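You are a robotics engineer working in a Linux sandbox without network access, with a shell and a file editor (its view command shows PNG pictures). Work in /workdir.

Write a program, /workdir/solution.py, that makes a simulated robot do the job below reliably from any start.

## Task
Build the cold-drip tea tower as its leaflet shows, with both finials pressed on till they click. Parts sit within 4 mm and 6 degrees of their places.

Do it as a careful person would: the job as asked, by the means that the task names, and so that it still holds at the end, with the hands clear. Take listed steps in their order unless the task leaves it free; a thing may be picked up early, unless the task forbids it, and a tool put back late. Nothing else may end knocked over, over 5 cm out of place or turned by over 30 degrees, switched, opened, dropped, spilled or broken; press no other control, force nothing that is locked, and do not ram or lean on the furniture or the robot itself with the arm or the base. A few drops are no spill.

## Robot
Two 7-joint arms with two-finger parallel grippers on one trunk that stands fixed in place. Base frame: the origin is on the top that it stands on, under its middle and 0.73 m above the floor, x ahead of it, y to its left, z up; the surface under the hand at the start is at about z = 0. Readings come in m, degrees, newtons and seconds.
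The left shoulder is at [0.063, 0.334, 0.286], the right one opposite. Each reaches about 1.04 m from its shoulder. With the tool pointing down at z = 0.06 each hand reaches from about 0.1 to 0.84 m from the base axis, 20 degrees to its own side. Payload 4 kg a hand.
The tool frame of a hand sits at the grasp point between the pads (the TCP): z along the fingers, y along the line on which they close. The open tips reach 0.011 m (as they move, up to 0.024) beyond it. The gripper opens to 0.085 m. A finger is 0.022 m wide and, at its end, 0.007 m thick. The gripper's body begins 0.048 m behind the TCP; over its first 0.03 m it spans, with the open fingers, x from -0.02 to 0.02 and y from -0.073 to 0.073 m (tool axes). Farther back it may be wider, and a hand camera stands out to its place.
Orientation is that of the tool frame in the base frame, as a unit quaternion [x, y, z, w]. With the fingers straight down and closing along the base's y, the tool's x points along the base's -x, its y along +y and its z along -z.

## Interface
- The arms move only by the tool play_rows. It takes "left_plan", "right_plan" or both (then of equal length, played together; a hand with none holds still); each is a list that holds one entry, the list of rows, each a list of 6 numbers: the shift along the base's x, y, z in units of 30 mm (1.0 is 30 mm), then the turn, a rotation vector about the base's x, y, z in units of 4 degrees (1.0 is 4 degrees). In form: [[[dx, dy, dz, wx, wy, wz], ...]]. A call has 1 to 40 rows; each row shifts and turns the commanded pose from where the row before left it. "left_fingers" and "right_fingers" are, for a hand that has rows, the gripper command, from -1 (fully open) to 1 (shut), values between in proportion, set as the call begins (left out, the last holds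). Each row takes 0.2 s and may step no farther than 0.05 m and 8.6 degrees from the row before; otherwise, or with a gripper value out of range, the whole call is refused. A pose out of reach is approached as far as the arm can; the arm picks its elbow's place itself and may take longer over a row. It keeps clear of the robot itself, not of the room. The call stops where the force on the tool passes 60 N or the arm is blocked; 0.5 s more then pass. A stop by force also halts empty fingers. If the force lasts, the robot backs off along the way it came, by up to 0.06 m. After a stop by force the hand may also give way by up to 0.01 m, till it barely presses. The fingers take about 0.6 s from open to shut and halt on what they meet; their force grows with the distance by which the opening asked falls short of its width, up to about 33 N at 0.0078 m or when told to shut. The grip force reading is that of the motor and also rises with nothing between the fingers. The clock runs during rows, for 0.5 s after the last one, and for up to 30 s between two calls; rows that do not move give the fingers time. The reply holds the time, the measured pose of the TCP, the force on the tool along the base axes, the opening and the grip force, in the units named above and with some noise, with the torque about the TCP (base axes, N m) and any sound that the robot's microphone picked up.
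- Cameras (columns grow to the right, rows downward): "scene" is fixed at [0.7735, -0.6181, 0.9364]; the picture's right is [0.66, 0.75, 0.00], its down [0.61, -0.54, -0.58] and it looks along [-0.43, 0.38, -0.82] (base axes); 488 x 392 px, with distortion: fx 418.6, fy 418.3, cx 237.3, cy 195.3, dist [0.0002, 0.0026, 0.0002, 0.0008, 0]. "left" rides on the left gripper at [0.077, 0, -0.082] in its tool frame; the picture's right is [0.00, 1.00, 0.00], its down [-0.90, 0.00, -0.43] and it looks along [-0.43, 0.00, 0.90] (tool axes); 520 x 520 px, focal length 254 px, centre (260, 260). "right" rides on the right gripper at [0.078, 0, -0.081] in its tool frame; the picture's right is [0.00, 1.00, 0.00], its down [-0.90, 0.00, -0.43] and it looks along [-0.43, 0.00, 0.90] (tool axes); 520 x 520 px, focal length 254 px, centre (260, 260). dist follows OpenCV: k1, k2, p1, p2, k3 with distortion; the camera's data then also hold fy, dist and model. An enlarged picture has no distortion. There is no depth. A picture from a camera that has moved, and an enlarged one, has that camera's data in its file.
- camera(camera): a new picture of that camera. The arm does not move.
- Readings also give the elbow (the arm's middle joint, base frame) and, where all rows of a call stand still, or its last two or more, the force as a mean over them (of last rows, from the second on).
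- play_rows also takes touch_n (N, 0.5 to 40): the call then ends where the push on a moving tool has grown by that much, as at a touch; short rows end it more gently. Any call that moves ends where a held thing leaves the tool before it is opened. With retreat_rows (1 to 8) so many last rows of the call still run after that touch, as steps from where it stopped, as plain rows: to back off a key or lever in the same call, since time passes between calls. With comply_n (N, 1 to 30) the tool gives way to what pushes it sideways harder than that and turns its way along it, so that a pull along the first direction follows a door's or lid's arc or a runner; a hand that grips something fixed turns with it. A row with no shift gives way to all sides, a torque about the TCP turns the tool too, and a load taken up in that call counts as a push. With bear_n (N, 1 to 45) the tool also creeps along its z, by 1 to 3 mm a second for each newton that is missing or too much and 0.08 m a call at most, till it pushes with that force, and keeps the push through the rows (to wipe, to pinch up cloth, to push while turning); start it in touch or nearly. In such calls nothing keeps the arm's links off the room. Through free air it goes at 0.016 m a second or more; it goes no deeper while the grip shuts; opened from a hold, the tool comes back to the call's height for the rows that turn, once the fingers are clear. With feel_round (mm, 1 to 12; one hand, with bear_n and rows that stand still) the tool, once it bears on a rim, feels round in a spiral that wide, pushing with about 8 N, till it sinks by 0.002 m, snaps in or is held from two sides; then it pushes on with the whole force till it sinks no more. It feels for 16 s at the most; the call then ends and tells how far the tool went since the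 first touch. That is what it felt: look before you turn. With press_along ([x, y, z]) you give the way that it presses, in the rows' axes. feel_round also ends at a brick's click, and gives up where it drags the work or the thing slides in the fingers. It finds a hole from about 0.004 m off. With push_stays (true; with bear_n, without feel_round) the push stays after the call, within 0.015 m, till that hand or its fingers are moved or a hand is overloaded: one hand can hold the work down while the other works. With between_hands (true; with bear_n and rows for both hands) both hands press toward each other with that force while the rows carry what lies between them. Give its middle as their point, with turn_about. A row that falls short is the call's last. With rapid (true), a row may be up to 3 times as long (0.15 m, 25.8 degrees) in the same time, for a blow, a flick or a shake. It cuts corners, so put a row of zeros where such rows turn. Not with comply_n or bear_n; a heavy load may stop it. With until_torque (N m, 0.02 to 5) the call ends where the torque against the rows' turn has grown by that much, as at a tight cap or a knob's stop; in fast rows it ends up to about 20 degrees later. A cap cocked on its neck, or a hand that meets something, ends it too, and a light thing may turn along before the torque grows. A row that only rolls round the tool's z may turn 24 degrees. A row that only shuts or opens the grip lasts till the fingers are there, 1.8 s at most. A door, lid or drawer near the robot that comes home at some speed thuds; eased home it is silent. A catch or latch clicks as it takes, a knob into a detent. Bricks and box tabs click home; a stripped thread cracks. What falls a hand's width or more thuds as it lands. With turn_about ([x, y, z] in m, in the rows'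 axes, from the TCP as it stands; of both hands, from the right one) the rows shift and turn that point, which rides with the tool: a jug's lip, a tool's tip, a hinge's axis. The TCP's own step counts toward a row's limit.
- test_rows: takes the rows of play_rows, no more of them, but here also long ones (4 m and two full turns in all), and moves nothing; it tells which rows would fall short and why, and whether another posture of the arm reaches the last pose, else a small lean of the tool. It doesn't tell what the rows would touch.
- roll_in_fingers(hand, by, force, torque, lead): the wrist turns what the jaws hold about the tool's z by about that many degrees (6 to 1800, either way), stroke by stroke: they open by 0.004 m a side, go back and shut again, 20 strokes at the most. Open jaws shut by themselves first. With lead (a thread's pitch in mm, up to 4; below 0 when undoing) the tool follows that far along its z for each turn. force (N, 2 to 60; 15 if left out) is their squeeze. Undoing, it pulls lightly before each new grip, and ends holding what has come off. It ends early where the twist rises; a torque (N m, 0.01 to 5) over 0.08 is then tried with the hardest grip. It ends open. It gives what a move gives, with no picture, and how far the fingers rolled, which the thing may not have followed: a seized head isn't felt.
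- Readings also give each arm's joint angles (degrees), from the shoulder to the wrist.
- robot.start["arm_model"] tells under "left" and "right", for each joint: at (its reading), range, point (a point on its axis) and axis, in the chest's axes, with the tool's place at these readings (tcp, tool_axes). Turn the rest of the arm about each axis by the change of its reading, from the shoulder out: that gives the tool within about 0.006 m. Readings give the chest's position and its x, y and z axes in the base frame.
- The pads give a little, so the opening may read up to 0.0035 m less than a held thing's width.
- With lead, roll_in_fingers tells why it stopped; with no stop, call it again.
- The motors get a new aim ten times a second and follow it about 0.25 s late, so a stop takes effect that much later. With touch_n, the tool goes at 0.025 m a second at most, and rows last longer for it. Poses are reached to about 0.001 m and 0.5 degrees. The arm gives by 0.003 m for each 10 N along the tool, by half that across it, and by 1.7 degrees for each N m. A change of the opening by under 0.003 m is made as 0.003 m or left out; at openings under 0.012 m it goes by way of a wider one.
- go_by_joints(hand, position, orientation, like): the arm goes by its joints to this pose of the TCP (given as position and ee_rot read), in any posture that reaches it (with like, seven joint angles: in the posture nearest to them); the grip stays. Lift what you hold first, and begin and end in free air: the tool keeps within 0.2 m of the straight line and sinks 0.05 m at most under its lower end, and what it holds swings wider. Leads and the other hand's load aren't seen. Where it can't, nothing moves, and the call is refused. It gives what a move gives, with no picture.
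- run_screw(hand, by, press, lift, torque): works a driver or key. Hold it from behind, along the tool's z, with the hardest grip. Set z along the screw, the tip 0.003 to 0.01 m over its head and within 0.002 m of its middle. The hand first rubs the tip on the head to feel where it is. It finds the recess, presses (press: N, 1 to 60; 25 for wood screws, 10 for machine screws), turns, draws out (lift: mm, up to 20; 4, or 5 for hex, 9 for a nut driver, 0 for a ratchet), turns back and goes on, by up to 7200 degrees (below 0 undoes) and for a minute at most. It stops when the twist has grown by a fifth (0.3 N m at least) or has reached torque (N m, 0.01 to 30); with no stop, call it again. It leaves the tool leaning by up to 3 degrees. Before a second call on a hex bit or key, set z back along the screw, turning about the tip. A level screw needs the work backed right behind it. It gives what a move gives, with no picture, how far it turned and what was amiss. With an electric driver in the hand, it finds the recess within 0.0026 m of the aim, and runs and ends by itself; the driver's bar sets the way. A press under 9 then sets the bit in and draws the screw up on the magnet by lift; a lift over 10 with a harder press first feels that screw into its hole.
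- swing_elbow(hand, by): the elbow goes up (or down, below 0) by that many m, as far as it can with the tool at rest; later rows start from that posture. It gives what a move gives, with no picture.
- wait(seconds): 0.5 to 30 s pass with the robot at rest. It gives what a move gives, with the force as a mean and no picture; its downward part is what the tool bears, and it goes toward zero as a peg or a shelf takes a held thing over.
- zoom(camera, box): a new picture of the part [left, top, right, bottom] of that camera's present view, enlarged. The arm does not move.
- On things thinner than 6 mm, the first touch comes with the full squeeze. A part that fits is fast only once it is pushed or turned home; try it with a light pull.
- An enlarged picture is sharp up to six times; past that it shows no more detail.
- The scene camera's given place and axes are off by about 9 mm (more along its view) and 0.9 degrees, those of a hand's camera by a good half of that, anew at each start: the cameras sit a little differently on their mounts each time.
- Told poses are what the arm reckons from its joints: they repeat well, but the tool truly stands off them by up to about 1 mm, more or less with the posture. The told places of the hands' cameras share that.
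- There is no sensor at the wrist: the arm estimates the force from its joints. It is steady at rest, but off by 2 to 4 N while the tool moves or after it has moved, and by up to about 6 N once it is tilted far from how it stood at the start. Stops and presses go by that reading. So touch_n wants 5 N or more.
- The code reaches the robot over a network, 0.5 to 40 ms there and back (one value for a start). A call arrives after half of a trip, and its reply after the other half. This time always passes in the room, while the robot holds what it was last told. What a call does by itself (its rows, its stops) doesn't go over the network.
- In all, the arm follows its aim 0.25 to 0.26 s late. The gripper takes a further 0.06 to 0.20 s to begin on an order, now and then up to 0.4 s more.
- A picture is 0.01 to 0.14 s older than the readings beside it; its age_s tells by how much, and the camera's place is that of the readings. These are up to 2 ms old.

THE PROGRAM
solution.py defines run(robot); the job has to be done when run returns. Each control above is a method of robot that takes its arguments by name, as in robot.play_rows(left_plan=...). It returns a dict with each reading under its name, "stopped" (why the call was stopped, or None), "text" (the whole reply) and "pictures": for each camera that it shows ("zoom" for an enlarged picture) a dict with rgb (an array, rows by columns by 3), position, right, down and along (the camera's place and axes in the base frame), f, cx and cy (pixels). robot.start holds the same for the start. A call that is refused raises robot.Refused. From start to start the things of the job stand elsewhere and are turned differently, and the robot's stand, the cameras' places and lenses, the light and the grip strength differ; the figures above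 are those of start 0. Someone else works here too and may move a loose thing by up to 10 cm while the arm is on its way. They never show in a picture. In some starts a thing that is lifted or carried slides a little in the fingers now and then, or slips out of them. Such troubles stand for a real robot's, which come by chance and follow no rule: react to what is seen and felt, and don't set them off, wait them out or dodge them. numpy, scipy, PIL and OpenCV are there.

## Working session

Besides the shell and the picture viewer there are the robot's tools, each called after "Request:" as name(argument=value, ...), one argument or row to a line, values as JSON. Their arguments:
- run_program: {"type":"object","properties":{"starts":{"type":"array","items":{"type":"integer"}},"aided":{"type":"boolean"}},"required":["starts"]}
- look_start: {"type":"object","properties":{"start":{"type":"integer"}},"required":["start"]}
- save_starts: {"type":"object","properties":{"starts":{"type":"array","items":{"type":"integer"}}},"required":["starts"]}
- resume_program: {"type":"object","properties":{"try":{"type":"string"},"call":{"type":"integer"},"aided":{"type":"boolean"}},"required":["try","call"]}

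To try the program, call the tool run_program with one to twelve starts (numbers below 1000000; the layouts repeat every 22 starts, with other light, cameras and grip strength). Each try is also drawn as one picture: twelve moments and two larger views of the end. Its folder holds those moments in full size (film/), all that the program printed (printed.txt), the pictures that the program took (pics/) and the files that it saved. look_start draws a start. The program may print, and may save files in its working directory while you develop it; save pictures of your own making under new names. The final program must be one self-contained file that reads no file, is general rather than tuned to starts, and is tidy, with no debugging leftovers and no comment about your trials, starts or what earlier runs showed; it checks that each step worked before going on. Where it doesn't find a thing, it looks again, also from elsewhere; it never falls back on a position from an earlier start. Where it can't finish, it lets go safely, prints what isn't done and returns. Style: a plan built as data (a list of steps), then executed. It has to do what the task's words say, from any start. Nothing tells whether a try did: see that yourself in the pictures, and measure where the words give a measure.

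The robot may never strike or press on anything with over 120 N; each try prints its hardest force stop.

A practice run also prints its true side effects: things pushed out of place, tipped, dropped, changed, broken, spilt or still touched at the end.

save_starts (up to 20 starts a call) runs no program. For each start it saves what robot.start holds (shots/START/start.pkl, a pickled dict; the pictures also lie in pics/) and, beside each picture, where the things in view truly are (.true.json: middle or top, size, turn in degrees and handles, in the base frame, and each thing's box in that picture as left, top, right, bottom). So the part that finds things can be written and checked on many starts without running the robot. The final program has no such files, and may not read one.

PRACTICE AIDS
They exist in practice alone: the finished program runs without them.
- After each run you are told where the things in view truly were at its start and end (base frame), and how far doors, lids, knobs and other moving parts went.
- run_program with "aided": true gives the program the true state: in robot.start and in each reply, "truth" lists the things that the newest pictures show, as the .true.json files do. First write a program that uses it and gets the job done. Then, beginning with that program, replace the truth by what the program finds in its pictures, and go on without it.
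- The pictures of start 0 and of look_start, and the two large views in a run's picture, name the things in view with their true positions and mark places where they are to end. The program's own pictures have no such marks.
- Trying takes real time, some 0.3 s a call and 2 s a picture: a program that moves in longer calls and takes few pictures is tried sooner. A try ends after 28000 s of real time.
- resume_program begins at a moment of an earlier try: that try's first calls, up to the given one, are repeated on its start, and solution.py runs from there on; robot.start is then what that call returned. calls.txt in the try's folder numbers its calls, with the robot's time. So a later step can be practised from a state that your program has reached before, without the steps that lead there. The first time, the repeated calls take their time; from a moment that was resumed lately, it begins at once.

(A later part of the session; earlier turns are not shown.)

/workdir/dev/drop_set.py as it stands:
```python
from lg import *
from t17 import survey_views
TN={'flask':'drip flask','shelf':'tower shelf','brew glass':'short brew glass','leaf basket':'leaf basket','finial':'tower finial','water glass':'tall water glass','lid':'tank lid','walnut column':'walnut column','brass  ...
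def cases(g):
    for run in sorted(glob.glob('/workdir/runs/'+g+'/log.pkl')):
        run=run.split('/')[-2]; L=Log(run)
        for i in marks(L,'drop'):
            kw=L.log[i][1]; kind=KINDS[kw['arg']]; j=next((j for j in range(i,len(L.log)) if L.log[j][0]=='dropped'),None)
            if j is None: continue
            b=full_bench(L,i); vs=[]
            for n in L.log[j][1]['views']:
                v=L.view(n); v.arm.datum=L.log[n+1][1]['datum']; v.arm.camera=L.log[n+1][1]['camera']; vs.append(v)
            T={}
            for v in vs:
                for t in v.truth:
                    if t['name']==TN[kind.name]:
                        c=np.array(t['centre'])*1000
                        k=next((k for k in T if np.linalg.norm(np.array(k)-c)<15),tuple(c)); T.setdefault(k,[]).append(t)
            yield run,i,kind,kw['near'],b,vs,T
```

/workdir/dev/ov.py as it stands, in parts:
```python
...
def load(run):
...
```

```bash
cd /workdir/dev; cat src/70_job.py | sed -n 1,260p
```

```text
# ---------------------------------------------------------------- doing the job

TOUCH = 8                     # newtons that count as a touch
ATTEMPTS = 12                 # how often a step may be begun
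# Where each hand looks to take in the table: along and across its front edge.
LOOKOUTS = {"left": ((560, -130), (300, -130), (60, -200), (90, -480)),
            "right": ((130, -480), (320, -480), (330, -200), (620, -250), (560, -500))}
# From where a hand looks at one spot: turn, tilt and distance.
ROUND_VIEWS = ((-100, 0, 250), (-40, -25, 270), (0, 0, 370), (40, 25, 270), (100, 0, 250))
SEARCH_VIEWS = ((-70, 25, 340), (0, -25, 340), (0, 0, 360), (70, 25, 340))
# Where a part is offered to its seat, one after the other: along and across the hand's heading.
OFFERS = ((0, 0), (0, 0), (2, 0), (-2, 0), (0, 1.5), (0, -1.5))


class Builder:
    """The skills that the plan's steps call for."""

    def __init__(self, robot):
        self.rig = Rig(robot)
        self.bench = Bench(self.rig.arms)
        self.pressed = []

    # -------- moving

    def check_hold(self, arm):
        """Make sure that a held part is still in the fingers, and not caught by a thinner bit farther up."""
        thing = arm.held
        if thing and arm.opening < 3:
            arm.held = None
            raise Missing(thing)
        if thing and arm.opening < arm.span - 5:
            arm.span, arm.grip = arm.opening, nudged(arm.grip, [0, 0, -slide_room(thing.kind) + 8, 0, 0, 0])
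            raise Setback(f"the {thing.kind.name} has slipped down in the fingers")

    def refuse(self, arm, goal):
        """Give up a goal, so that another one is chosen next time."""
        arm.barred.append(goal)
        raise NoPath(f"no clear path for the {arm.name} hand")

    def arrive(self, arm, goal, reply):
        """Check that a move has ended at its goal, with the part still in the fingers."""
        if reply["stopped"]:
            self.rig.call("wait", seconds=1)
        self.check_hold(arm)
        if "leant on" in reply["text"]:
            self.refuse(arm, goal)
        if np.linalg.norm(arm.pose[:3] - goal[:3]) > 5:
            raise Setback(f"the {arm.name} hand was held up: {reply['stopped'] or 'out of reach'}")

    def go(self, arm, goal, opening=None, clear_of=0):
        """Travel to a pose, in stages if need be, clear of all that is known and of a height over the table."""
        blocks = self.bench.obstacles(arm, parked=False) + [carpet(clear_of)]
        self.raise_elbow(arm, blocks, DRIFT)
        for _ in range(4):
            poses = route(arm, goal, arm.laden(max(arm.opening, opening or 0)), blocks)
            if poses is None:
                break
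            self.arrive(arm, poses[-1], self.rig.play(arm, poses, opening))
            there = np.allclose(tool_frame(poses[-1]), tool_frame(goal), atol=0.01)
            self.raise_elbow(arm, blocks, arm.most_drift(arm.joints, goal, blocks) if there else 3)
            if there:
                return
        self.refuse(arm, goal)

    def raise_elbow(self, arm, blocks, drift):
        """Put an elbow that has drifted aside by this much up again, if the hand has room to stray meanwhile."""
        goal = arm.pose
        if abs(arm.joints[2]) > drift and arm.can_unfold(arm.joints, goal, arm.laden(arm.opening), blocks):
            self.arrive(arm, goal, self.rig.unfold(arm, goal))

    def check_links(self, arm, goal):
        """Make sure that the elbow, as it now stands, stays clear of everything on the way straight down to a pose."""
        poses = straight(arm.pose, goal, 12)
        _, elbows = arm.follow(poses)
        if arm.link_gap(poses[:len(elbows)], self.bench.obstacles(arm), elbows).min() < -5:
            self.refuse(arm, goal)

    def slide(self, arm, goal, **options):
        if goal[2] < arm.pose[2] - 3:
            self.check_links(arm, goal)
        self.arrive(arm, goal, self.rig.line(arm, goal, **options))

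    def rise(self, arm, height):
        self.slide(arm, raised(pose_of(arm.aim), height), stride=10)

    def lower(self, arm, goal, force=TOUCH):
        """Go down towards a pose till the hand, or what it holds, bears on something."""
        self.check_links(arm, goal)
        reply = self.rig.line(arm, goal, stride=3, touch_n=force)
        self.arrive(arm, arm.pose, reply)

    def park(self, arm, clear_of=0):
        pose = self.bench.park_pose(arm)
        if np.linalg.norm(arm.pose[:3] - pose[:3]) > 10:
            self.go(arm, pose, clear_of=clear_of)

    def use(self, arm, clear_of=0):
        """Leave the table to one arm."""
        self.park(self.bench.other(arm), clear_of)

    def overlook(self, arm, pose, heights, opening=None):
        """Go to the first of these heights over a pose at which the hand has room."""
        poses = np.array([raised(pose, height) for height in heights])
        costs = awkwardness(arm, poses, opening or arm.opening, 0, self.bench.obstacles(arm))
        self.go(arm, poses[np.argmax(costs < 5) if costs.min() < 5 else -1], opening)

    # -------- finding

    def visit(self, arm, looks, clear_of):
        """Go to these looks (point, turn, tilt, distance), as far as the arm can, and take a picture at each."""
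        self.use(arm, clear_of)
        for look in looks:
            with contextlib.suppress(NoPath):
                self.go(arm, vantage(self.bench, arm, *look, clear_of), None if arm.held else FULL_OPENING, clear_of)
                yield self.rig.picture(arm)

    def scan_table(self, turn, clear_of):
        return [view for arm in self.rig.arms for view in self.visit(
            arm, [(placed(self.bench.edge, [*spot, 0]), turn, 0, 450) for spot in LOOKOUTS[arm.name]], clear_of)]

    def get_ready(self):
        """Raise the arms, find the table, the leaflet and the base, gauge the cameras and find the parts."""
        bench, rig = self.bench, self.rig
        for arm in rig.arms:
            if arm.pose[2] < 340:
                self.slide(arm, raised(arm.pose, 340 - arm.pose[2]))
        for arm in rig.arms:
            rig.unfold(arm, bench.park_pose(arm))
        left, right = rig.arms
        self.go(left, left.from_polar([400, -20, 420, 0, 0]))
        views = [rig.picture(left), rig.picture(right)]
        bench.edge = Survey(views, bench.fixtures()).table_edge()
        for turn in (0, 50, -50):
            views += self.scan_table(turn, 280)
            survey = Survey(views, bench.fixtures())
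            bench.edge = survey.table_edge()
            found = [survey.candidates(kind, kind.stances[0], bench.on_table(GRID), 1) for kind in (LEAFLET, BASE)]
            if all(best and best[0][0] > 0.25 for best in found):
                bench.leaflet, bench.base = (best[0][1] for best in found)
                break
        else:
            raise Setback("the base and the leaflet were not found")
        for arm in reversed(rig.arms):
            views += self.gauge_camera(arm)
        for reach in (60, 10):
            fit(views, [bench.leaflet], sliding(reach, 3), MAST)
        self.take_stock(views, False)
        self.search(left)
        bench.holders += [Thing(REST, frame_at(shelf.foot * [1, 1, 0], shelf.heading))
                          for shelf in bench.loose if shelf.kind is SHELF]

    def gauge_camera(self, arm):
        """Look at the base from all round to learn how the camera sits; the wide views taken for it."""
        base = self.bench.base
        for _ in range(3):
            wide, close, arm.mount = [], [], np.eye(4)
            for view in self.visit(arm, [(base.foot, *wish) for wish in ROUND_VIEWS], LOOSE_HEIGHT):
                wide.append(view)
                close.append(self.rig.picture(arm, base.points, 25))
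            if len(wide) > 2:
                match_readings(arm, wide)
                if calibrate(arm, wide + close, base, self.bench.fixtures()) > 0.55:
                    return wide
            self.find_tower(arm)
        raise Setback(f"the {arm.name} camera could not be gauged")

    def find_tower(self, arm):
        """Find the base anew near its last place, and with it all that stands on it."""
        bench, base = self.bench, self.bench.base
        top = max(LOOSE_HEIGHT, *(thing.points[:, 2].max() for thing in bench.tower()))
        views = list(self.visit(arm, [(base.foot, turn, 0, top + 260) for turn in (-70, 0, 70)], top))
        near = np.linalg.norm(GRID - base.foot, axis=2) < 160
        for _, found in Survey(views, bench.fixtures()).candidates(BASE, BASE.stances[0], near, 2):
            turn = wrap(2 * (found.heading - base.heading)) / 2
            change = frame_at(found.foot, base.heading + turn) @ np.linalg.inv(base.frame)
            if self.fit_tower(views, change, sliding(14, 6)):
                return

    def fit_tower(self, views, change, freedoms):
        """Fit the tower, moved by a change, to these views; whether they plainly show it, and it is left there."""
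        tower = [Thing(thing.kind, change @ thing.frame) for thing in self.bench.tower()]
        if fit(views, tower, freedoms, self.bench.fixtures()) < BASE.plain:
            return False
        for thing, seen in zip(self.bench.tower(), tower):
            thing.frame = seen.frame
        return True

    def wanted(self):
        """The kinds of the parts that are still needed and have no known place."""
        kinds = [step.kind for step in PLAN if step.action == "seat"] + [RACK]
        for thing in self.bench.things() + [arm.held for arm in self.rig.arms if arm.held]:
            if thing.kind in kinds:
                kinds.remove(thing.kind)
        return kinds

    def take_stock(self, views, any_way):
        """Add the wanted parts that these views show, in their usual stances or in any way."""
        bench = self.bench
        blocks = bench.fixtures() + [block for thing in bench.tower() + bench.loose for block in thing.blocks()]
        allowed = bench.on_table(GRID) & np.all([block.distance(GRID + UP * 10) > 4 for block in blocks], axis=0)
        survey = Survey(views, blocks, self.screens(None))
        for thing in survey.find(self.wanted(), allowed, bench.things(), any_way, bench.mistaken):
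            (bench.holders if thing.kind is RACK else bench.loose).append(thing)

    def search(self, arm, near=None):
        """Look for the wanted parts: round the place where one was last seen, then all over the table."""
        views = []
        if near is not None:
            views += self.visit(arm, [(near * [1, 1, 0], *wish) for wish in SEARCH_VIEWS], LOOSE_HEIGHT)
            self.take_stock(views, True)
        for turn in (50, -50):
            if set(self.wanted()) - {RACK}:
                views += self.scan_table(turn, LOOSE_HEIGHT)
                self.take_stock(views, True)
                self.bench.mistaken.clear()

    def screens(self, thing):
        """The blocks that may hide a thing from a camera."""
        return self.bench.fixtures() + solid_blocks(other for other in self.bench.things() if other is not thing)

    def sight(self, arm, thing, reach, earlier=()):
        """Look closely at a loose part and put its place right; the view that was taken."""
        before, view = thing.frame, self.rig.picture(arm, thing.points, reach + 4)
        fitter = fit_any_way if thing.kind is FINIAL and reach >= 8 else fit_loose
        if fitter([*earlier, view], thing, reach, self.screens(thing)) < thing.kind.plain:
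            thing.frame = before
            raise Missing(thing)
        return view

    def check_neighbours(self, arm, thing):
        """Make sure that the tall parts round one are still where the hand's way takes them to be."""
        near = [other for other in self.bench.loose if other is not thing and other.kind.height > 40
                and np.linalg.norm(other.foot - thing.foot) < 220
                and not any(other.apart(old) < 10 for old in self.bench.mistaken)]
        view = near and self.rig.picture(arm)
        for other in near:
            blocks = self.screens(other)
            if shown_share(view, other, blocks) > 0.6 and all(
                    fit([view], [other.copy()], sliding(reach), blocks) < 0.45 for reach in (2, 6)):
                self.sight(arm, other, 9)

    # -------- picking

    def take_hold(self, arm, thing, grasp):
        """Shut the fingers on a part by this grasp; False if the look from above calls for a new choice."""
        rise, opening = lift_height(thing), ready_opening(thing.kind)
        hold, expected = np.linalg.inv(thing.frame) @ tool_frame(grasp), thing.points
        self.overlook(arm, grasp, np.linspace(max(rise, 160 - grasp[2]), rise, 4), opening)
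        self.sight(arm, thing, 9)
        if np.linalg.norm(thing.points - expected, axis=1).max() > 5:
            return False
        self.check_neighbours(arm, thing)
        self.slide(arm, raised(pose_of(thing.frame @ hold), rise), stride=5, touch_n=TOUCH)
        view = self.sight(arm, thing, 4)
        self.slide(arm, raised(pose_of(thing.frame @ hold), rise))
        self.slide(arm, pose_of(thing.frame @ hold), stride=5, touch_n=TOUCH)
        self.sight(arm, thing, 1.5, [view])
        self.slide(arm, pose_of(thing.frame @ hold))
```

```bash
cd /workdir/dev; cat src/70_job.py | sed -n 261,500p
```

```text
        self.rig.fingers(arm, 0)
        if not -4.5 < arm.opening - thing.kind.width < 7:
            self.rig.fingers(arm, opening)
            raise Missing(thing)
        return True

    def pick(self, arm, thing, grasp):
        """Take a part and lift it clear; whether it is in the hand. A grasp that goes wrong is not chosen again."""
        self.use(arm)
        try:
            if not self.take_hold(arm, thing, grasp):
                return False
        except Setback:
            arm.barred.append(grasp)
            raise
        self.bench.loose.remove(thing)
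        arm.take(thing)
        self.rise(arm, lift_height(thing))
        return True

    def let_go(self, arm):
        """Open the fingers and rise clear of the part."""
        thing, arm.held = arm.held, None
        self.rig.fingers(arm, ready_opening(thing.kind))
        self.rise(arm, lift_height(thing) - 10)

    def put_down(self, arm, pose):
        """Lower the held part at a pose till it rests, and leave it there."""
        thing = arm.held
        self.go(arm, raised(pose, lift_height(Thing(thing.kind, tool_frame(pose) @ arm.grip))))
        self.lower(arm, raised(pose, -4))
        if arm.pose[2] - pose[2] > slide_room(thing.kind):
            self.refuse(arm, pose)
        thing.frame = resting(thing)
        self.bench.loose.append(thing)
        self.let_go(arm)

    def put_back(self, arm):
        self.put_down(arm, way_back(self.bench, arm))

    def shift(self, things, seat):
        """Stand up or move one of these parts, none of which can be brought to the seat as it is."""
        ways = list(filter(None, (best_shift(self.bench, thing, seat) for thing in things)))
        if not ways:
            for arm in self.rig.arms:
                arm.barred.clear()
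            raise Missing(things[0], "cannot be reached")
        _, thing, arm, grasp, pose = min(ways, key=lambda way: way[0])
        if self.pick(arm, thing, grasp):
            self.put_down(arm, pose)
            self.bench.used_spots.append(thing.middle * [1, 1, 0])

    def fetch(self, step):
        """Get the part of a step into a hand that can seat it."""
        for _ in range(8):
            things, seat = [thing for thing in self.bench.loose if thing.kind is step.kind], self.bench.seat(step)
            if not things:
                raise Setback(f"no {step.kind.name} was found")
            way = best_way(self.bench, things, seat)
            if way is None:
                self.shift(things, seat)
            elif self.pick(way[2], way[1], way[3]):
                return way[2]
        raise Setback(f"the {step.kind.name} was not picked up")

    # -------- seating

    def sight_tower(self, arm, reach, earlier=()):
        """Look at the tower and put its place right; this view and the earlier ones."""
        points = np.vstack([thing.points for thing in self.bench.tower()])
        views = [*earlier, self.rig.picture(arm, points, reach + 4)]
        freedoms, change = sliding(reach, reach / 3), frame_at(-UP * self.bench.base.foot[2])
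        if earlier:
            freedoms, change = freedoms + [[0, 0, 1, 0, 0, 0]], np.eye(4)
        if not self.fit_tower(views, change, freedoms):
            raise Missing(self.bench.base)
        return views

    def line_up(self, arm, step):
        """See the seat from both sides, then hold the part just over it; the pose in which the part will sit."""
        bench, thing = self.bench, arm.held
        poses, costs = placement_costs(bench, arm, thing, arm.grip, bench.seat(step))
        if not np.isfinite(costs.min()):
            arm.barred.append(arm.source)
            self.put_back(arm)
            raise Setback(f"the {thing.kind.name} cannot be seated as it was held")
        choice, low, views = costs.argmin(), thing.kind.plunge + 25, []
        high = max(max(part.points[:, 2].max() for part in bench.tower()) + 25 - step.z, low + 25)
        aside = level(poses[choice, 3] + 90) * (80 if thing.kind.slab else 35)
        aside *= np.sign(aside @ (arm.pose - poses[choice])[:3])
        for shift, height in ((aside, high), (-aside, low + 15)):
            with contextlib.suppress(NoPath):
                self.overlook(arm, shifted(poses[choice], shift), np.linspace(height, low + 10, 4))
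                views = self.sight_tower(arm, 3 if views else 8, views)
        self.go(arm, raised(placements(thing.kind, arm.grip, bench.seat(step))[choice], low))
        views = self.sight_tower(arm, 2 if views else 8, views)
        views.append(self.rig.picture(arm, np.vstack([thing.points, thing.points - UP * (low + 10)]), 4))
        fit_held(views[-1], arm)
        for support in bench.supports(step).values():
            fit(views, [support], sliding(1.5, 0.5 * bool(support.kind.slab)), self.screens(support))
        return placements(thing.kind, arm.grip, bench.seat(step))[choice]

    def offer(self, arm, step, along, across):
        """Lower the held part onto its seat, so far off the seen place; whether it went all the way down."""
        goal = self.line_up(arm, step)
        goal = shifted(goal, along * level(goal[3]) + across * level(goal[3] + 90))
        lowest = self.bench.seat(step)[2, 3] + min(step.kind.plunge / 2, 6)
        self.slide(arm, raised(goal, step.kind.plunge + 10), stride=5, touch_n=14)
        for force in (TOUCH, 14):
            self.lower(arm, raised(goal, -force * 0.6), force)
            if arm.held.foot[2] > lowest:
                fit_held(self.rig.picture(arm, arm.held.points, 12), arm)
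            if arm.held.foot[2] <= lowest:
                return True
        self.rise(arm, lowest + step.kind.plunge + 25 - arm.held.foot[2])
        return False

    def seat(self, step):
        """Bring a part to its seat, lower it by feel, let go and look at it."""
        if step not in self.bench.built:
            arm = next((arm for arm in self.rig.arms if arm.held), None) or self.fetch(step)
            if not any(self.offer(arm, step, *offset) for offset in OFFERS):
                self.put_back(arm)
                raise Setback(f"the {step.kind.name} did not go down onto its seat")
            self.bench.built[step] = Thing(step.kind, self.bench.seat(step))
            self.let_go(arm)
        self.inspect(self.busy_arm(), step)

    def inspect(self, arm, step):
        """Make sure that a part sits in its place, with looks from elsewhere if the first one leaves a doubt."""
        bench, thing = self.bench, self.bench.built[step]
        looks = self.visit(arm, [(thing.middle, turn, 0, 220) for turn in (-60, 60)], LOOSE_HEIGHT)
        for view in itertools.chain([None], looks):
            if view:
                self.sight_tower(arm, 6)
            expected, close = thing.frame, self.rig.picture(arm, thing.points, 10)
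            quality = fit([close], [thing], sliding(5, bool(thing.kind.slab)), self.screens(thing))
            if quality > thing.kind.plain and np.linalg.norm(thing.foot - expected[:3, 3]) < 3:
                return
            thing.frame = expected
        del bench.built[step]
        raise Missing(thing)

    def press(self, step):
        """Press a finial home with the tips of the shut fingers, till it clicks."""
        bench, rig = self.bench, self.rig
        seated = next(done for done in bench.built if done.kind is FINIAL and done.x == step.x)
        finial = bench.built[seated]

        def on_top(heading):
            return pose_with([0, 0, finger_tip(0)], finial.foot + UP * FINIAL.height, heading, 0)

        poses = np.array([on_top(heading) for heading in range(0, 360, 15)])
        costs = np.array([awkwardness(arm, poses, 0, 30, bench.obstacles(arm, finial))
                          + 2 * (arm is not self.busy_arm()) for arm in rig.arms])
        which, choice = np.unravel_index(costs.argmin(), costs.shape)
        arm = rig.arms[which]
        self.use(arm)
        self.go(arm, raised(poses[choice], 30), 0)
        self.sight_tower(arm, 4)
        self.inspect(arm, seated)
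        pose = on_top(poses[choice, 3])
        self.go(arm, raised(pose, 30), 0)
        for force in (18, 26, 34):
            if rig.snaps == len(self.pressed):
                self.slide(arm, raised(pose, 6))
                rig.line(arm, raised(pose, -force), stride=1.2, touch_n=force)
        self.slide(arm, raised(pose, 30))
        if rig.snaps == len(self.pressed):
            raise Setback("the finial did not click")
        self.pressed.append(step)
        rig.snaps = len(self.pressed)
        finial.frame = frame_at(UP * (step.z - seated.z)) @ finial.frame

    # -------- the whole

    def busy_arm(self):
        """The arm that is farther from where it waits."""
        return max(self.rig.arms, key=lambda arm: np.linalg.norm(arm.pose[:3] - self.bench.park_pose(arm)[:3]))

    def recover(self, setback, afresh):
        """Get the hands into free air, empty if afresh, and the knowledge of the table right again."""
        bench, arm, near = self.bench, self.busy_arm(), None
        if arm.pose[2] < LOOSE_HEIGHT + 30:
            self.rig.line(arm, raised(arm.pose, 60), stride=5, touch_n=15)
        if arm.held and (afresh or arm.span < arm.held.kind.width - 5):
            self.put_back(arm)
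        if isinstance(setback, NoPath):
            self.park(arm)
        elif isinstance(setback, Missing) and setback.thing is bench.base:
            self.find_tower(arm)
        elif isinstance(setback, Missing):
            near = setback.thing.middle
            bench.mistaken.append(setback.thing)
            bench.loose = [thing for thing in bench.loose if thing is not setback.thing]
        if not arm.held:
            self.search(arm, near)

    def carry_out(self, plan):
        """Do the steps in their order, going back to one whose part has come off; those that are not done."""
        done, begun, setback = set(), dict.fromkeys(plan, 0), None
        while to_do := [step for step in plan if step not in done or step.action == "seat"
                        and step not in self.bench.built]:
            step = to_do[0]
            begun[step] += 1
            if begun[step] > ATTEMPTS:
                break
            try:
                if setback:
                    self.recover(setback, begun[step] % 4 == 0)
                getattr(self, step.action)(step)
                done.add(step)
                setback = None
                self.bench.forget_setbacks()
            except Setback as trouble:
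                print(f"{step}: {trouble}")
                setback = trouble
        return to_do

    def stand_back(self):
        """Put back whatever is still held and take both hands away."""
        for arm in sorted(self.rig.arms, key=lambda arm: arm is not self.busy_arm()):
            for _ in range(2):
                with contextlib.suppress(Setback):
                    if arm.held:
                        self.put_back(arm)
                    self.park(arm)


def run(robot):
    builder, to_do = Builder(robot), PLAN
    try:
        builder.get_ready()
        to_do = builder.carry_out(PLAN)
    except Setback as setback:
        print(f"Could not begin: {setback}")
    builder.stand_back()
    print("Not done: " + "; ".join(map(str, to_do)) if to_do else "The tower is built.")
```

```bash
cd /workdir/dev; cat src/50_view.py
```

```text
# ---------------------------------------------------------------- pictures

class View:
    """A picture from a hand's camera, with the place of that hand."""

    def __init__(self, picture, arm):
        self.arm, self.reading = arm, arm.frame
        self.fingers = finger_blocks(arm.frame, arm.opening)
        self.load = arm.held.blocks() if arm.held else []
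        self.rgb = np.asarray(picture["rgb"], np.uint8)
        self.focal, self.centre = picture["f"], np.array([picture["cx"], picture["cy"]]) - 0.5
        self.told = np.eye(4)
        self.told[:3, :3] = Rotation.from_matrix(
            np.column_stack([picture["right"], picture["down"], picture["along"]])).as_matrix()
        self.told[:3, 3] = 1000 * np.array(picture["position"])

    @property
    def frame(self):
        return self.arm.datum @ self.told @ self.arm.mount

    @property
    def tool(self):
        return self.arm.datum @ self.told @ np.linalg.inv(self.arm.camera)

    @property
    def eye(self):
        return self.frame[:3, 3]

    def project(self, points):
        local = within(self.frame, points)
        return local[..., :2] / np.maximum(local[..., 2:], 1) * self.focal + self.centre

    def shows(self, pixels, margin=0):
        return ((pixels > margin) & (pixels < np.array(self.rgb.shape[1::-1]) - 1 - margin)).all(-1)

    def colours(self, points):
        """The picture's colours where a table of points shows."""
        pixels = self.project(points).astype(np.float32)
        return cv2.remap(self.rgb.astype(np.float32), pixels, None, cv2.INTER_LINEAR, borderMode=cv2.BORDER_REPLICATE)


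# ---------------------------------------------------------------- fitting outlines to edges

PAD_WEIGHT = 20                   # the pads' edges count much, as no error of the arm enters them


def dotted(lines, spacing):
    """Points along straight lines, and the lines' directions at them."""
    points, directions = [], []
    for a, b in lines:
        count = round(np.linalg.norm(b - a) / spacing)
        points += [a + (b - a) * (i + 0.5) / count for i in range(count)]
        directions += [unit(b - a)] * count
    return points, directions


def outline(kind, eye):
    """Points on the edges of a part as seen from the eye, and the edges' directions, in its own frame."""
    lines, spacing = [], np.clip(kind.radius / 6, 1.5, 4)
    if kind.slab:
        length, width, height = kind.slab
        corners = np.array([[length, width, 0], [-length, width, 0], [-length, -width, 0], [length, -width, 0]])
        for a, b in zip(corners, np.roll(corners, 1, 0)):
            lines += [(a, b), (a + UP * height, b + UP * height), (a, a + UP * height)]
    tiers = [(*low, *high, 0) for low, high in itertools.pairwise(kind.profile) if high[1] > low[1]]
    for r0, z0, r1, z1, x in tiers + [(r, kind.slab[2], r, top, x) for r, top, x in kind.pegs]:
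        out = eye - [x, 0, z0]
        cosine = (r0 + (r1 - r0) * out[2] / (z1 - z0)) / max(np.hypot(*out[:2]), 1e-6)
        if abs(cosine) < 0.95:
            for side in level(heading_of(out) + np.degrees(np.arccos(cosine)) * np.array([-1, 1])):
                lines.append((side * r0 + [x, 0, z0], side * r1 + [x, 0, z1]))
    points, directions = dotted(lines, spacing)
    bends = {bend: (before, after) for before, bend, after in zip(*(kind.profile[i:] for i in range(3)))}
    for ring in dict.fromkeys([*kind.rings, *bends]):
        count = max(16, round(2 * np.pi * ring[0] / spacing))
        rim, out, shown = circle(*ring, count=count), circle(1, 0, count=count), np.full(count, True)
        if ring not in kind.rings:      # a bend shows only where the surface turns from the eye
            slopes = np.diff([bends[ring][0], ring, bends[ring][1]], axis=0)
            shown = np.prod([((out * dz - UP * dr) * (eye - rim)).sum(1) for dr, dz in slopes], axis=0) < 0
        points += list(rim[shown])
        directions += list(np.cross(UP, out[shown]))
    return np.array(points), np.array(directions)


def visible_outline(thing, eye, blocks):
    """The points and directions of a thing's outline that neither it nor the blocks hide."""
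    points, directions = outline(thing.kind, within(thing.frame, eye))
    points, directions = placed(thing.frame, points), directions @ thing.frame[:3, :3].T
    hidden = points[:, 2] < -1
    for block in thing.blocks(min) if thing.kind.tint != "glass" else []:
        hidden |= block.hides(eye, points, -0.1)
    for block in blocks:
        hidden |= block.hides(eye, points, 0.6)
    return points[~hidden], directions[~hidden]


@dataclass
class Edges:
    """For points on an outline: the edges that a picture shows across it."""
    points: np.ndarray
    across: np.ndarray        # square to the outline and to the line of sight
    pixel: np.ndarray         # the size of a pixel at the point
    offsets: np.ndarray       # how far across the strongest few edges lie
    strengths: np.ndarray     # from 0 for grain to 1 for a plain edge

    @staticmethod
    def joined(parts):
        return Edges(*(np.concatenate(column) for column in zip(*(vars(part).values() for part in parts))))

    def lever(self, pivot):
        """How far each point moves across for a shift and for a turn about the pivot."""
        return np.hstack([self.across, np.radians(np.cross(self.points - pivot, self.across))])

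    def match(self, moved, tolerance):
        """How well each edge meets its point, once the points have moved across by so much."""
        width = np.hypot(tolerance, 0.6 * self.pixel)[:, None]
        return self.strengths * np.exp(-0.5 * ((self.offsets - moved[..., None]) / width) ** 2)


def find_edges(view, thing, blocks, reach):
    """Look for edges across as much of a thing's outline as shows."""
    hand = view.fingers + view.load * (thing is not view.arm.held)
    return edges_across(view, *visible_outline(thing, view.eye, blocks + hand), reach)


def pad_edges(view, reach):
    """Look for the edges of the open fingers' pads."""
    lines = [placed(view.tool, np.multiply(line, [1, side, 1])) for line in PAD_LINES for side in (-1, 1)]
    if edges := edges_across(view, *map(np.array, dotted(lines, 1.5)), reach):
        edges.strengths *= PAD_WEIGHT
    return edges


def edges_across(view, points, directions, reach, few=4):
    """The edges across an outline, up to a distance; None if too little of it is in the picture."""
    shown = view.shows(view.project(points), 3)
    if shown.sum() < 8:
        return None
    points, directions = points[shown], directions[shown]
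    across = unit(np.cross(directions, points - view.eye))
    pixel = within(view.frame, points)[:, 2] / view.focal
    step = 0.6 * np.median(pixel)
    blur = max(1.7, min(reach / 12, 0.8) / step)
    side = int(reach / step + 2 * blur + 2)
    line = points[:, None] + across[:, None] * (step * np.arange(-side, side + 1))[:, None]
    lines = [line + directions[:, None] * along * max(step, 0.25) for along in (-3, -1.5, 0, 1.5, 3)]
    colours = view.colours(np.vstack(lines)).reshape(len(lines), *line.shape).mean(0)
    slope = np.linalg.norm(gaussian_filter1d(colours, blur, axis=1, order=1, mode="nearest"), axis=2)
    left, middle, right = slope[:, :-2], slope[:, 1:-1], slope[:, 2:]
    places = np.arange(1 - side, side) + (left - right) / np.minimum(2 * (left + right - 2 * middle), -1e-9)
    grain = (0.4 + 0.008 * colours.mean(2)[:, 1:-1]) / blur * 1.5
    rival = maximum_filter1d(middle, 2 * int(3.5 * blur) + 1, axis=1) + 1e-6
    strengths = (middle > left) * (middle >= right) * middle ** 2 / (middle ** 2 + grain ** 2) * np.sqrt(middle / rival)
    best = np.argsort(-strengths, axis=1)[:, :few]
    return Edges(points, across, pixel, np.take_along_axis(np.clip(places, -side, side), best, 1) * step,
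                 np.take_along_axis(strengths, best, 1))


def best_guess(edges, lever, tolerance):
    """Of many changes within their spreads, the one that brings the most points onto edges."""
    count = lever.shape[1]
    guesses = qmc.Halton(count, seed=0).random(min(30 * 5 ** count, 2500)) * 2 - 1
    some = np.linspace(0, len(lever) - 1, min(len(lever), 300)).astype(int)
    fewer = Edges(*(column[some] for column in vars(edges).values()))
    return guesses[fewer.match(guesses @ lever[some].T, tolerance).max(2).sum(1).argmax()]


def settle(edges, lever, change, tolerances):
    """The change, in units of its own spread, that draws the points onto the edges nearest to them."""
    rows = np.arange(len(lever))
    for tolerance in tolerances:
        match = edges.match(lever @ change, tolerance)
        best = match.argmax(1)
        weights = match[rows, best] / (0.5 ** 2 + edges.pixel ** 2)
        change = np.linalg.solve((lever.T * weights) @ lever + np.eye(len(change)),
                                 (lever.T * weights) @ edges.offsets[rows, best])
    return change


def moved(frame, pivot, change):
    """The frame after a shift and a turn about the pivot, both along the base's axes."""
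    return frame_at(pivot) @ nudged(np.eye(4), change) @ frame_at(-pivot) @ frame


def fit(views, things, freedoms, blocks):
    """Move things as one till their outlines meet the edges in the views; how well they then do, from 0 to 1.

    Each row of freedoms is a shift and a turn by which the things may be off.
    """
    freedoms, kind = np.array(freedoms, float), things[0].kind
    shifts, turns = np.linalg.norm(freedoms.reshape(-1, 2, 3), axis=2).T
    size = (shifts + np.radians(turns) * max(kind.radius, kind.height / 2)).max()
    for reach in (size + 1, min(size, 3), 1.5):
        found = [find_edges(view, thing, blocks + solid_blocks(t for t in things if t is not thing), reach)
                 for thing in things for view in views]
        if not any(found):
            return 0.0
        edges, pivot = Edges.joined(filter(None, found)), things[0].middle
        lever = edges.lever(pivot) @ freedoms.T
        tolerance = max(reach / 7, 0.3)
        change = best_guess(edges, lever, tolerance) if reach > size else np.zeros(len(freedoms))
        change = settle(edges, lever, change, np.geomspace(tolerance, max(tolerance / 2, 0.25), 6))
        for thing in things:
            thing.frame = moved(thing.frame, pivot, change @ freedoms)
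    return edges.match(lever @ change, 0.4).max(1).sum() / (len(lever) + 5)


def sliding(reach, turn=0):
    """The freedoms of a thing that stays on its level."""
    return [[reach, 0, 0, 0, 0, 0], [0, reach, 0, 0, 0, 0]] + [[0, 0, 0, 0, 0, turn]] * bool(turn)


def fit_best(views, thing, tries, blocks):
    """Fit a thing from several starts (frame, freedoms, handicap) and keep the best; how well that fits."""
    results = []
    for thing.frame, freedoms, handicap in tries:
        quality = fit(views, [thing], freedoms, blocks)
        results.append((quality - handicap, quality, thing.frame))
    _, quality, thing.frame = max(results, key=lambda result: result[0])
    return quality


def end_for_end(frame, length):
    return nudged(frame, np.array([0, 0, length, 0, 180, 0]))


def fit_tumbled(views, thing, reach, blocks):
    """Fit a rod that may be at any height and have any lean; with a long reach, also farther along or end for end."""
    def freedoms(frame, reach):
        turns = [[0, 0, 0, *axis * reach * 0.7] for axis in frame[:3, :2].T]
        return sliding(reach) + [[0, 0, reach * 0.6, 0, 0, 0]] + turns

    if reach >= 8:
        ways = [thing.frame, end_for_end(thing.frame, thing.kind.height)]
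        fit_best(views, thing, [(way @ frame_at(UP * shift), freedoms(way, reach), 0.05 * bool(shift))
                                for way in ways if way[2, 2] > -0.3 for shift in (-14, 0, 14)], blocks)
    quality = fit(views, [thing], freedoms(thing.frame, min(reach, 4)), blocks)
    if thing.lying:
        thing.frame = aimed(thing.foot - UP * min(thing.points[:, 2].min(), 0), thing.axis)
    return quality


def fit_resting(views, thing, reach, blocks, others=()):
    """Fit a part that rests in one of its stances, from its frame and from these other ones."""
    kind, frames = thing.kind, [thing.frame, *others]
    if reach >= 8 and thing.lying:
        frames.append(moved(thing.frame, thing.middle, np.array([0, 0, 0, 0, 0, 180])))
    upright, lying = sliding(reach, reach * 0.7 * bool(kind.slab)), sliding(reach, min(70 * reach / kind.height, 16))
    tries = [(frame, upright if abs(frame[2, 2]) > 0.9 else lying, 0.08 * (frame[2, 2] < -0.9)) for frame in frames]
    return fit_best(views, thing, tries, blocks)


def fit_loose(views, thing, reach, blocks):
    """Fit a part on the table or a holder; a fallen column has its peg at the end where the views show brass."""
    fitter = fit_tumbled if thing.kind in RODS and thing.tumbled else fit_resting
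    quality = fitter(views, thing, reach, blocks)
    if not (views and reach >= 8 and thing.kind in COLUMNS and abs(thing.axis[2]) < 0.3):
        return quality
    body = thing.kind.profile[1][1]
    peg = np.array([circle(2.5, body + z, count=6) for z in range(4, 14, 2)])

    def yellowness(frame):
        logs = np.log([view.colours(placed(frame, peg)) + 4 for view in views])
        return np.mean(logs[..., 1] - logs[..., 2])

    thing.frame = max(thing.frame, end_for_end(thing.frame, body), key=yellowness)
    return fitter(views, thing, 4, blocks)


def fit_any_way(views, thing, reach, blocks):
    """Fit a small part in all its stances and headings, and again round the best place."""
    for spread in (reach, reach / 2):
        ways = [stood(thing.kind, stance, thing.middle, thing.heading + turn)
                for stance in thing.kind.stances for turn in range(0, 360, 30 if stance[0] % 180 else 360)]
        quality = fit_resting(views, thing, spread, blocks, ways)
    return quality


def fit_held(view, arm):
    """Fit the part in the fingers: it is as it was gripped, unless a slide or a swing explains the view better."""
    thing, across = arm.held, view.tool[:3, 1]
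    thing.frame = view.tool @ arm.grip
    pads = placed(view.tool, UP * (finger_tip(thing.kind.width) - 8))
    still, slide = [*0.5 * across, 0, 0, 0], [0, 0, 5, 0, 0, 0]
    swing = [*np.cross(np.radians(8 * across), thing.middle - pads), *8 * across]
    tries = [(thing.frame, [still], 0)]
    for drop in range(-8, min(slide_room(thing.kind), 34), 8):
        slid = frame_at(-UP * drop) @ thing.frame
        tries += [(slid, [still, slide], 0.03 + 0.002 * abs(drop)), (slid, [still, slide, swing], 0.2)]
    quality = fit_best([view], thing, tries, [])
    arm.grip = np.linalg.inv(view.tool) @ thing.frame
    return quality


def shown_share(view, thing, blocks):
    """The share of a thing's outline that the view shows."""
    points = visible_outline(thing, view.eye, blocks + view.fingers + view.load)[0]
    return view.shows(view.project(points), 3).sum() / max(len(visible_outline(thing, view.eye, [])[0]), 1)


def match_readings(arm, views):
    """Work out the lever and the fixed shift by which the camera's told place differs from the tool's."""
    rows = np.vstack([np.hstack([view.reading[:3, :3], np.eye(3)]) for view in views] + [0.1 * np.eye(6)[3:]])
    gaps = np.concatenate([(view.told - view.reading)[:3, 3] for view in views] + [np.zeros(3)])
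    arm.camera[:3, 3], shift = np.split(np.linalg.lstsq(rows, gaps, rcond=None)[0], 2)
    arm.datum = frame_at(-shift)


def calibrate(arm, views, thing, blocks):
    """Work out how the arm's camera truly sits, from views of the open fingers and of one thing.

    Returns how well the worse of the two then meets the edges, from 0 to 1.
    """
    spread, freedoms = np.diag([16, 16, 20, 0.5, 0.5, 0.5]), np.array(sliding(15, 3))

    def lever(view, edges, loose):
        own = -edges.lever(view.eye) @ np.kron(np.eye(2), view.frame[:3, :3]) @ spread
        return np.hstack([own, edges.lever(thing.middle) @ freedoms.T * loose])

    def gathered(reach, pad_reach):
        found = [(view, pad_edges(view, pad_reach), 0) for view in views if pad_reach]
        found += [(view, find_edges(view, thing, blocks, reach), 1) for view in views if reach]
        found = [each for each in found if each[1]]
        return Edges.joined(edges for _, edges, _ in found), np.vstack([lever(*each) for each in found])

    def guess_shift(reach):
        edges, levers = gathered(0, reach)
        shift = best_guess(edges, levers[:, :3] * reach / 22, reach / 10) * reach / 22
        arm.mount = nudged(arm.mount, np.append(shift, [0, 0, 0]) @ spread)

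    def draw_in(reaches, pad_reach):
        for reach in reaches:
            change = settle(*gathered(reach, pad_reach), np.zeros(9), np.geomspace(reach / 2, reach / 6, 10))
            arm.mount = nudged(arm.mount, change[:6] @ spread)
            thing.frame = moved(thing.frame, thing.middle, change[6:] @ freedoms)

    guess_shift(22)
    fit(views, [thing], freedoms, blocks)
    draw_in((14, 9, 6, 4), 0)
    guess_shift(5)
    draw_in((6, 4, 3, 2), 2)
    pads = gathered(0, 2)[0]
    pad_quality = pads.match(np.zeros(len(pads.points)), 0.4).max(1).mean() / PAD_WEIGHT
    return min(fit(views, [thing], sliding(1), blocks), pad_quality)
```

```bash
cd /workdir; ls; ls shots | head -80 | tr '\n' ' '; python - <<'E'
import json,glob
import numpy as np
f=sorted(glob.glob('shots/*/pics/*scene.true.json')+glob.glob('shots/*/*scene.true.json'))
print(len(f),f[:2])
d=json.load(open(f[0]))
print(json.dumps(d)[:900])
E
```

```text
dev
pics
runs
shots
solution.py
start0
0 1 10 11 12 13 14 15 16 17 18 19 2 20 21 3 4 5 6 7 8 9 22 ['shots/0/pics/000_scene.true.json', 'shots/1/pics/000_scene.true.json']
{"time_s": 0.0, "things": [{"name": "tower base", "centre": [0.293, -0.177, 0.02], "size": [0.2, 0.12, 0.04], "yaw": 139.0, "tilt": 0, "foot_top_z": [0.0, 0.04], "box": [217, 161, 264, 225]}, {"name": "drip flask", "centre": [0.172, -0.319, 0.04], "size": [0.058, 0.058, 0.08], "yaw": -37.0, "tilt": 0, "foot_top_z": [0.0, 0.08], "box": [159, 171, 183, 204]}, {"name": "walnut column", "centre": [0.653, -0.324, 0.067], "size": [0.02, 0.02, 0.121], "yaw": 124.0, "tilt": 0, "foot_top_z": [0.006, 0.127], "box": [294, 305, 309, 329]}, {"name": "brass column", "centre": [0.595, -0.363, 0.059], "size": [0.016, 0.016, 0.106], "yaw": 124.0, "tilt": 0, "foot_top_z": [0.006, 0.112], "box": [265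, 300, 275, 320]}, {"name": "tower shelf", "centre": [0.487, -0.435, 0.021], "size": [0.156, 0.056, 0.01], "yaw": 136.0, "tilt": 0, "foot_top_z": [0.016, 0.026], "box": [198, 270, 227, 338]}, {"name": "walnut c
```

```bash
cd /workdir/dev; cat ev.py; cat t38.py; cat tail.py; cat rec.py; cat fk.sh; ls ../tries | tail -30
```

```text
from lg import *
import re
for run in sorted(glob.glob('/workdir/runs/'+sys.argv[1]+'/log.pkl')):
    run=run.split('/')[-2]; st,log=read(run); out=[]; hard=None; step=''
    for i,(n,kw,r) in enumerate(log):
        if n=='mark' and kw['name'] in('seat','press'): step=kw['arg'][18:]
        if n=='setback': out.append('%d %s !! %s %s'%(i,step,kw['text'][:34],'>'.join(kw['where'][1:])))
        if isinstance(r,str): out.append('%d REFUSED %s'%(i,r[:150]))
        if isinstance(r,dict) and 'text' in r:
            t=r['text']; m=re.search('hardest press.*',t); hard=m.group(0) if m else hard
            for l in t.split('\n'):
                if 'leant' in l or 'heard' in l and 'snap' not in l or 'out of reach' in l: out.append('%d %s %s'%(i,step,l[:150]))
            if r.get('stopped') and 'force on the t' not in r['stopped'] or r.get('stopped') and 'touch_n' not in kw:
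                h='left' if 'left_plan' in kw else 'right'; out.append('%d %s z%.0f %s'%(i,step,r[h+'_position'][2]*1000,r['stopped'][:90]))
    print('==',run,hard or ''); print('\n'.join(out))
# offline re-run of every search after a loss: t38.py GLOB [entry ...]
from lg import *
from drop_set import TN
ims=[]; only=[int(a) for a in sys.argv[2:]]
for run in sorted(glob.glob('/workdir/runs/'+sys.argv[1]+'/log.pkl')):
    run=run.split('/')[-2]; L=Log(run)
    for i in marks(L,'search')[1:]:
        if only and i not in only: continue
        j=next((j for j in range(i+1,len(L.log)) if L.log[j][0]=='mark'),len(L.log))
        ns=[kw['n'] for n,kw,r in L.log[i:j] if n=='view'][:4]
        if not ns: continue
        b=full_bench(L,i); vs=[L.view(n) for n in ns]
        B=Builder.__new__(Builder); B.bench=b; B.rig=type('R',(),dict(arms=b.arms)); n=len(b.loose); want=B.wanted(); t0=time.time()
        if only:
            f0=fit_loose
            def spy(views,thing,*a,**k):
                m=thing.middle; q=f0(views,thing,*a,**k); print('   cand',thing.kind.name,m.round(0),'->',thing.middle.round(0),round(heading_of(thing.axis)),round(thing.lean),'q %.2f'%q); return q
            Survey.find.__globals__['fit_loose']=spy
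        B.take_stock(vs,True); new=b.loose[n:]
        if not new: print(run[-8:],i,[k.name for k in want],'NOT FOUND'); continue
        for x in new:
            T=[t for v in vs for t in v.truth if t['name']==TN[x.kind.name]][::-1]
            if not T: print(run,i,x.kind.name,'FALSE',x.middle.round(0)); continue
            t=min(T,key=lambda t:np.linalg.norm(np.array(t['centre'])*1000-x.middle)); c=np.array(t['centre'])*1000
            s=Survey([],[],B.screens(x)); s.views=vs; q=fit(s.sharpest(x.middle),[x.copy()],sliding(0.5),s.screens)
            print(run[-8:],i,'%-13s'%x.kind.name,'tilt',t['tilt'],'| q %.2f'%q,(x.middle-c).round(1),'lean %.0f'%x.lean,'T'*x.tumbled,'%.1fs'%(time.time()-t0))
            if x.lean>10: ims.append(crop(s.sharpest(x.middle)[0] if s.sharpest(x.middle) else vs[0],x,S=260,gain=1.1,pad=1.5))
if ims: sheet(ims[:36],6)

# ---- dev only
_run=run; _LOG=[]
def _wrap_fit():
    global fit
    f0=fit
    def fit(views,things,freedoms,blocks):
        b=[t.frame.copy() for t in things]; q=f0(views,things,freedoms,blocks)
        fr=sys._getframe(1)
        while fr.f_code.co_name in('fit_any_way','fit_loose','fit_resting','fit_best','fit_tower','<listcomp>'): fr=fr.f_back
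        who=fr.f_code.co_name
        if who!='find': _R.log.append(('fit',dict(who=who,q=q,kinds=[t.kind.name for t in things],before=b,after=[t.frame.copy() for t in things],freedoms=np.array(freedoms,float),views=[v.n for v in views],blocks=[(x.frame,x.half,x.round) for x in blocks]),None))
        return q
import sys,traceback
def run(robot):
    global _R
    _R=_Rec(robot); _wrap_fit()
    p0=Rig.picture
    def picture(s,arm,around=None,margin=0):
        v=p0(s,arm,around,margin); v.n=len(_R.log)-1
        _R.log.append(('view',dict(n=v.n,mount=arm.mount.copy(),datum=arm.datum.copy(),camera=arm.camera.copy(),held=arm.held and (arm.held.kind.name,arm.held.frame.copy())),None)); return v
    Rig.picture=picture
    def mark(name):
        m=getattr(Builder,name)
        def w(s,*a,**k):
            b=s.bench
            _R.log.append(('mark',dict(name=name,arg=str(a[0]) if a and isinstance(a[0],(Step,Exception)) else '',things=[(t.kind.name,t.frame.copy()) for t in b.things()],nbuilt=len(b.built),held=[(x.name,x.held.kind.name,x.held.frame.copy()) for x in b.arms if x.held],edge=b.edge,leaflet=b.leaflet and b.leaflet.frame,mounts={x.name:x.mount.copy() for x in b.arms}),None))
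            try: return m(s,*a,**k)
            except Setback as e:
                if name in('seat','press','get_ready','recover'): _R.log.append(('setback',dict(text=str(e),where=[f'{f.name}' for f in traceback.extract_tb(e.__traceback__) if f.name!='w']),None))
                raise
        setattr(Builder,name,w)
    for n in ('get_ready','seat','press','recover','pick','line_up','let_go','shift','search','put_down','find_tower','stand_back','lower'):
        if hasattr(Builder,n): mark(n)
    try: _run(_R)
    finally:
        _R.save(); print('t',[r['time'] for _,_,r in _R.log if isinstance(r,dict) and 'time' in r][-1],'real',round(_tm.time()-_R.t0))

import pickle as _pk, time as _tm
class _Rec:
    def __init__(s,robot): s._r=robot; s.start=robot.start; s.Refused=robot.Refused; s.log=[]; s.n=0; s.t0=_tm.time()
    def __getattr__(s,name):
        def f(**kw):
            try: r=getattr(s._r,name)(**kw)
            except s.Refused as e:
                s.log.append((name,kw,str(e))); raise
            q=dict(r); q['pictures']={k:{**p,'rgb':cv2.imencode('.png',np.ascontiguousarray(p['rgb']))[1]} for k,p in r.get('pictures',{}).items()}
            s.log.append((name,kw,q)); return r
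        return f
    def save(s): _pk.dump((s.start,s.log),open('log.pkl','wb'))
#!/bin/bash
# fk.sh from to
export OMP_NUM_THREADS=1 OPENBLAS_NUM_THREADS=1; cd /workdir/dev
timeout ${T:-570} python fake.py $(seq $1 2 $2) > o1.txt 2>&1 &  timeout ${T:-570} python fake.py $(seq $(($1+1)) 2 $2) > o2.txt 2>&1; wait
cat o1.txt o2.txt | uniq | sed "s/panel 6: seat the//; s/'fin://g; s/'//g" | cut -c1-150 | awk '/^[0-9]+ ok/{n++; if(p)print; p=0; next}{print; p=($0 !~ /^[0-9]+ LEFT/)}END{print n" ok"}'ls: cannot access '../tries': No such file or directory
```

```bash
cd /workdir; python - <<'E'
import json,glob
import numpy as np
rows=[]
for s in range(22):
    T={}
    for f in glob.glob(f'shots/{s}/pics/*.true.json'):
        for t in json.load(open(f))['things']: T[(t['name'],tuple(t['centre']))]=t
    P=[t for t in T.values() if any(k in t['name'] for k in ('column','flask','shelf','glass','basket','finial','lid','needle','base'))]
    a=min(P,key=lambda t:t['centre'][0])
    print(s,len(P),a['name'],a['centre'],'| min r %.2f'%min(np.hypot(*t['centre'][:2]) for t in P))
E
ls runs | tail -20
```

```text
0 16 short brew glass [0.112, -0.12, 0.032] | min r 0.15
1 15 tall water glass [0.104, 0.157, 0.044] | min r 0.16
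2 15 tower finial [0.1, 0.088, 0.011] | min r 0.13
3 16 tall water glass [0.017, -0.157, 0.044] | min r 0.16
4 16 tall water glass [0.114, -0.118, 0.044] | min r 0.16
5 15 tank lid [-0.055, 0.201, 0.009] | min r 0.10
6 15 leaf basket [0.105, 0.142, 0.024] | min r 0.11
7 15 tower finial [0.152, 0.109, 0.011] | min r 0.19
8 15 tank lid [0.118, 0.231, 0.009] | min r 0.19
9 15 tall water glass [0.056, -0.206, 0.044] | min r 0.19
10 16 tall water glass [0.072, -0.142, 0.044] | min r 0.16
11 16 tall water glass [0.102, -0.177, 0.044] | min r 0.18
12 15 tall water glass [0.033, -0.217, 0.044] | min r 0.20
13 15 tank lid [0.142, 0.199, 0.009] | min r 0.24
14 15 short brew glass [-0.007, -0.199, 0.032] | min r 0.16
15 15 short brew glass [0.127, -0.142, 0.032] | min r 0.19
16 15 tower finial [0.057, -0.063, 0.011] | min r 0.08
17 15 tower finial [0.031, 0.138, 0.011] | min r 0.11
18 16 tank lid [0.052, -0.163, 0.009] | min r 0.17
19 15 drip flask [0.084, -0.113, 0.04] | min r 0.11
20 15 short brew glass [0.129, 0.057, 0.032] | min r 0.14
21 16 tower finial [-0.048, 0.277, 0.011] | min r 0.11
024_start51
024_start56
025_start22
025_start24
025_start26
025_start28
026_start22
026_start24
026_start26
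026_start28
027_start39
027_start42
027_start56
027_start60
027_start65
027_start71
028_start46
028_start48
028_start53
028_start55
```

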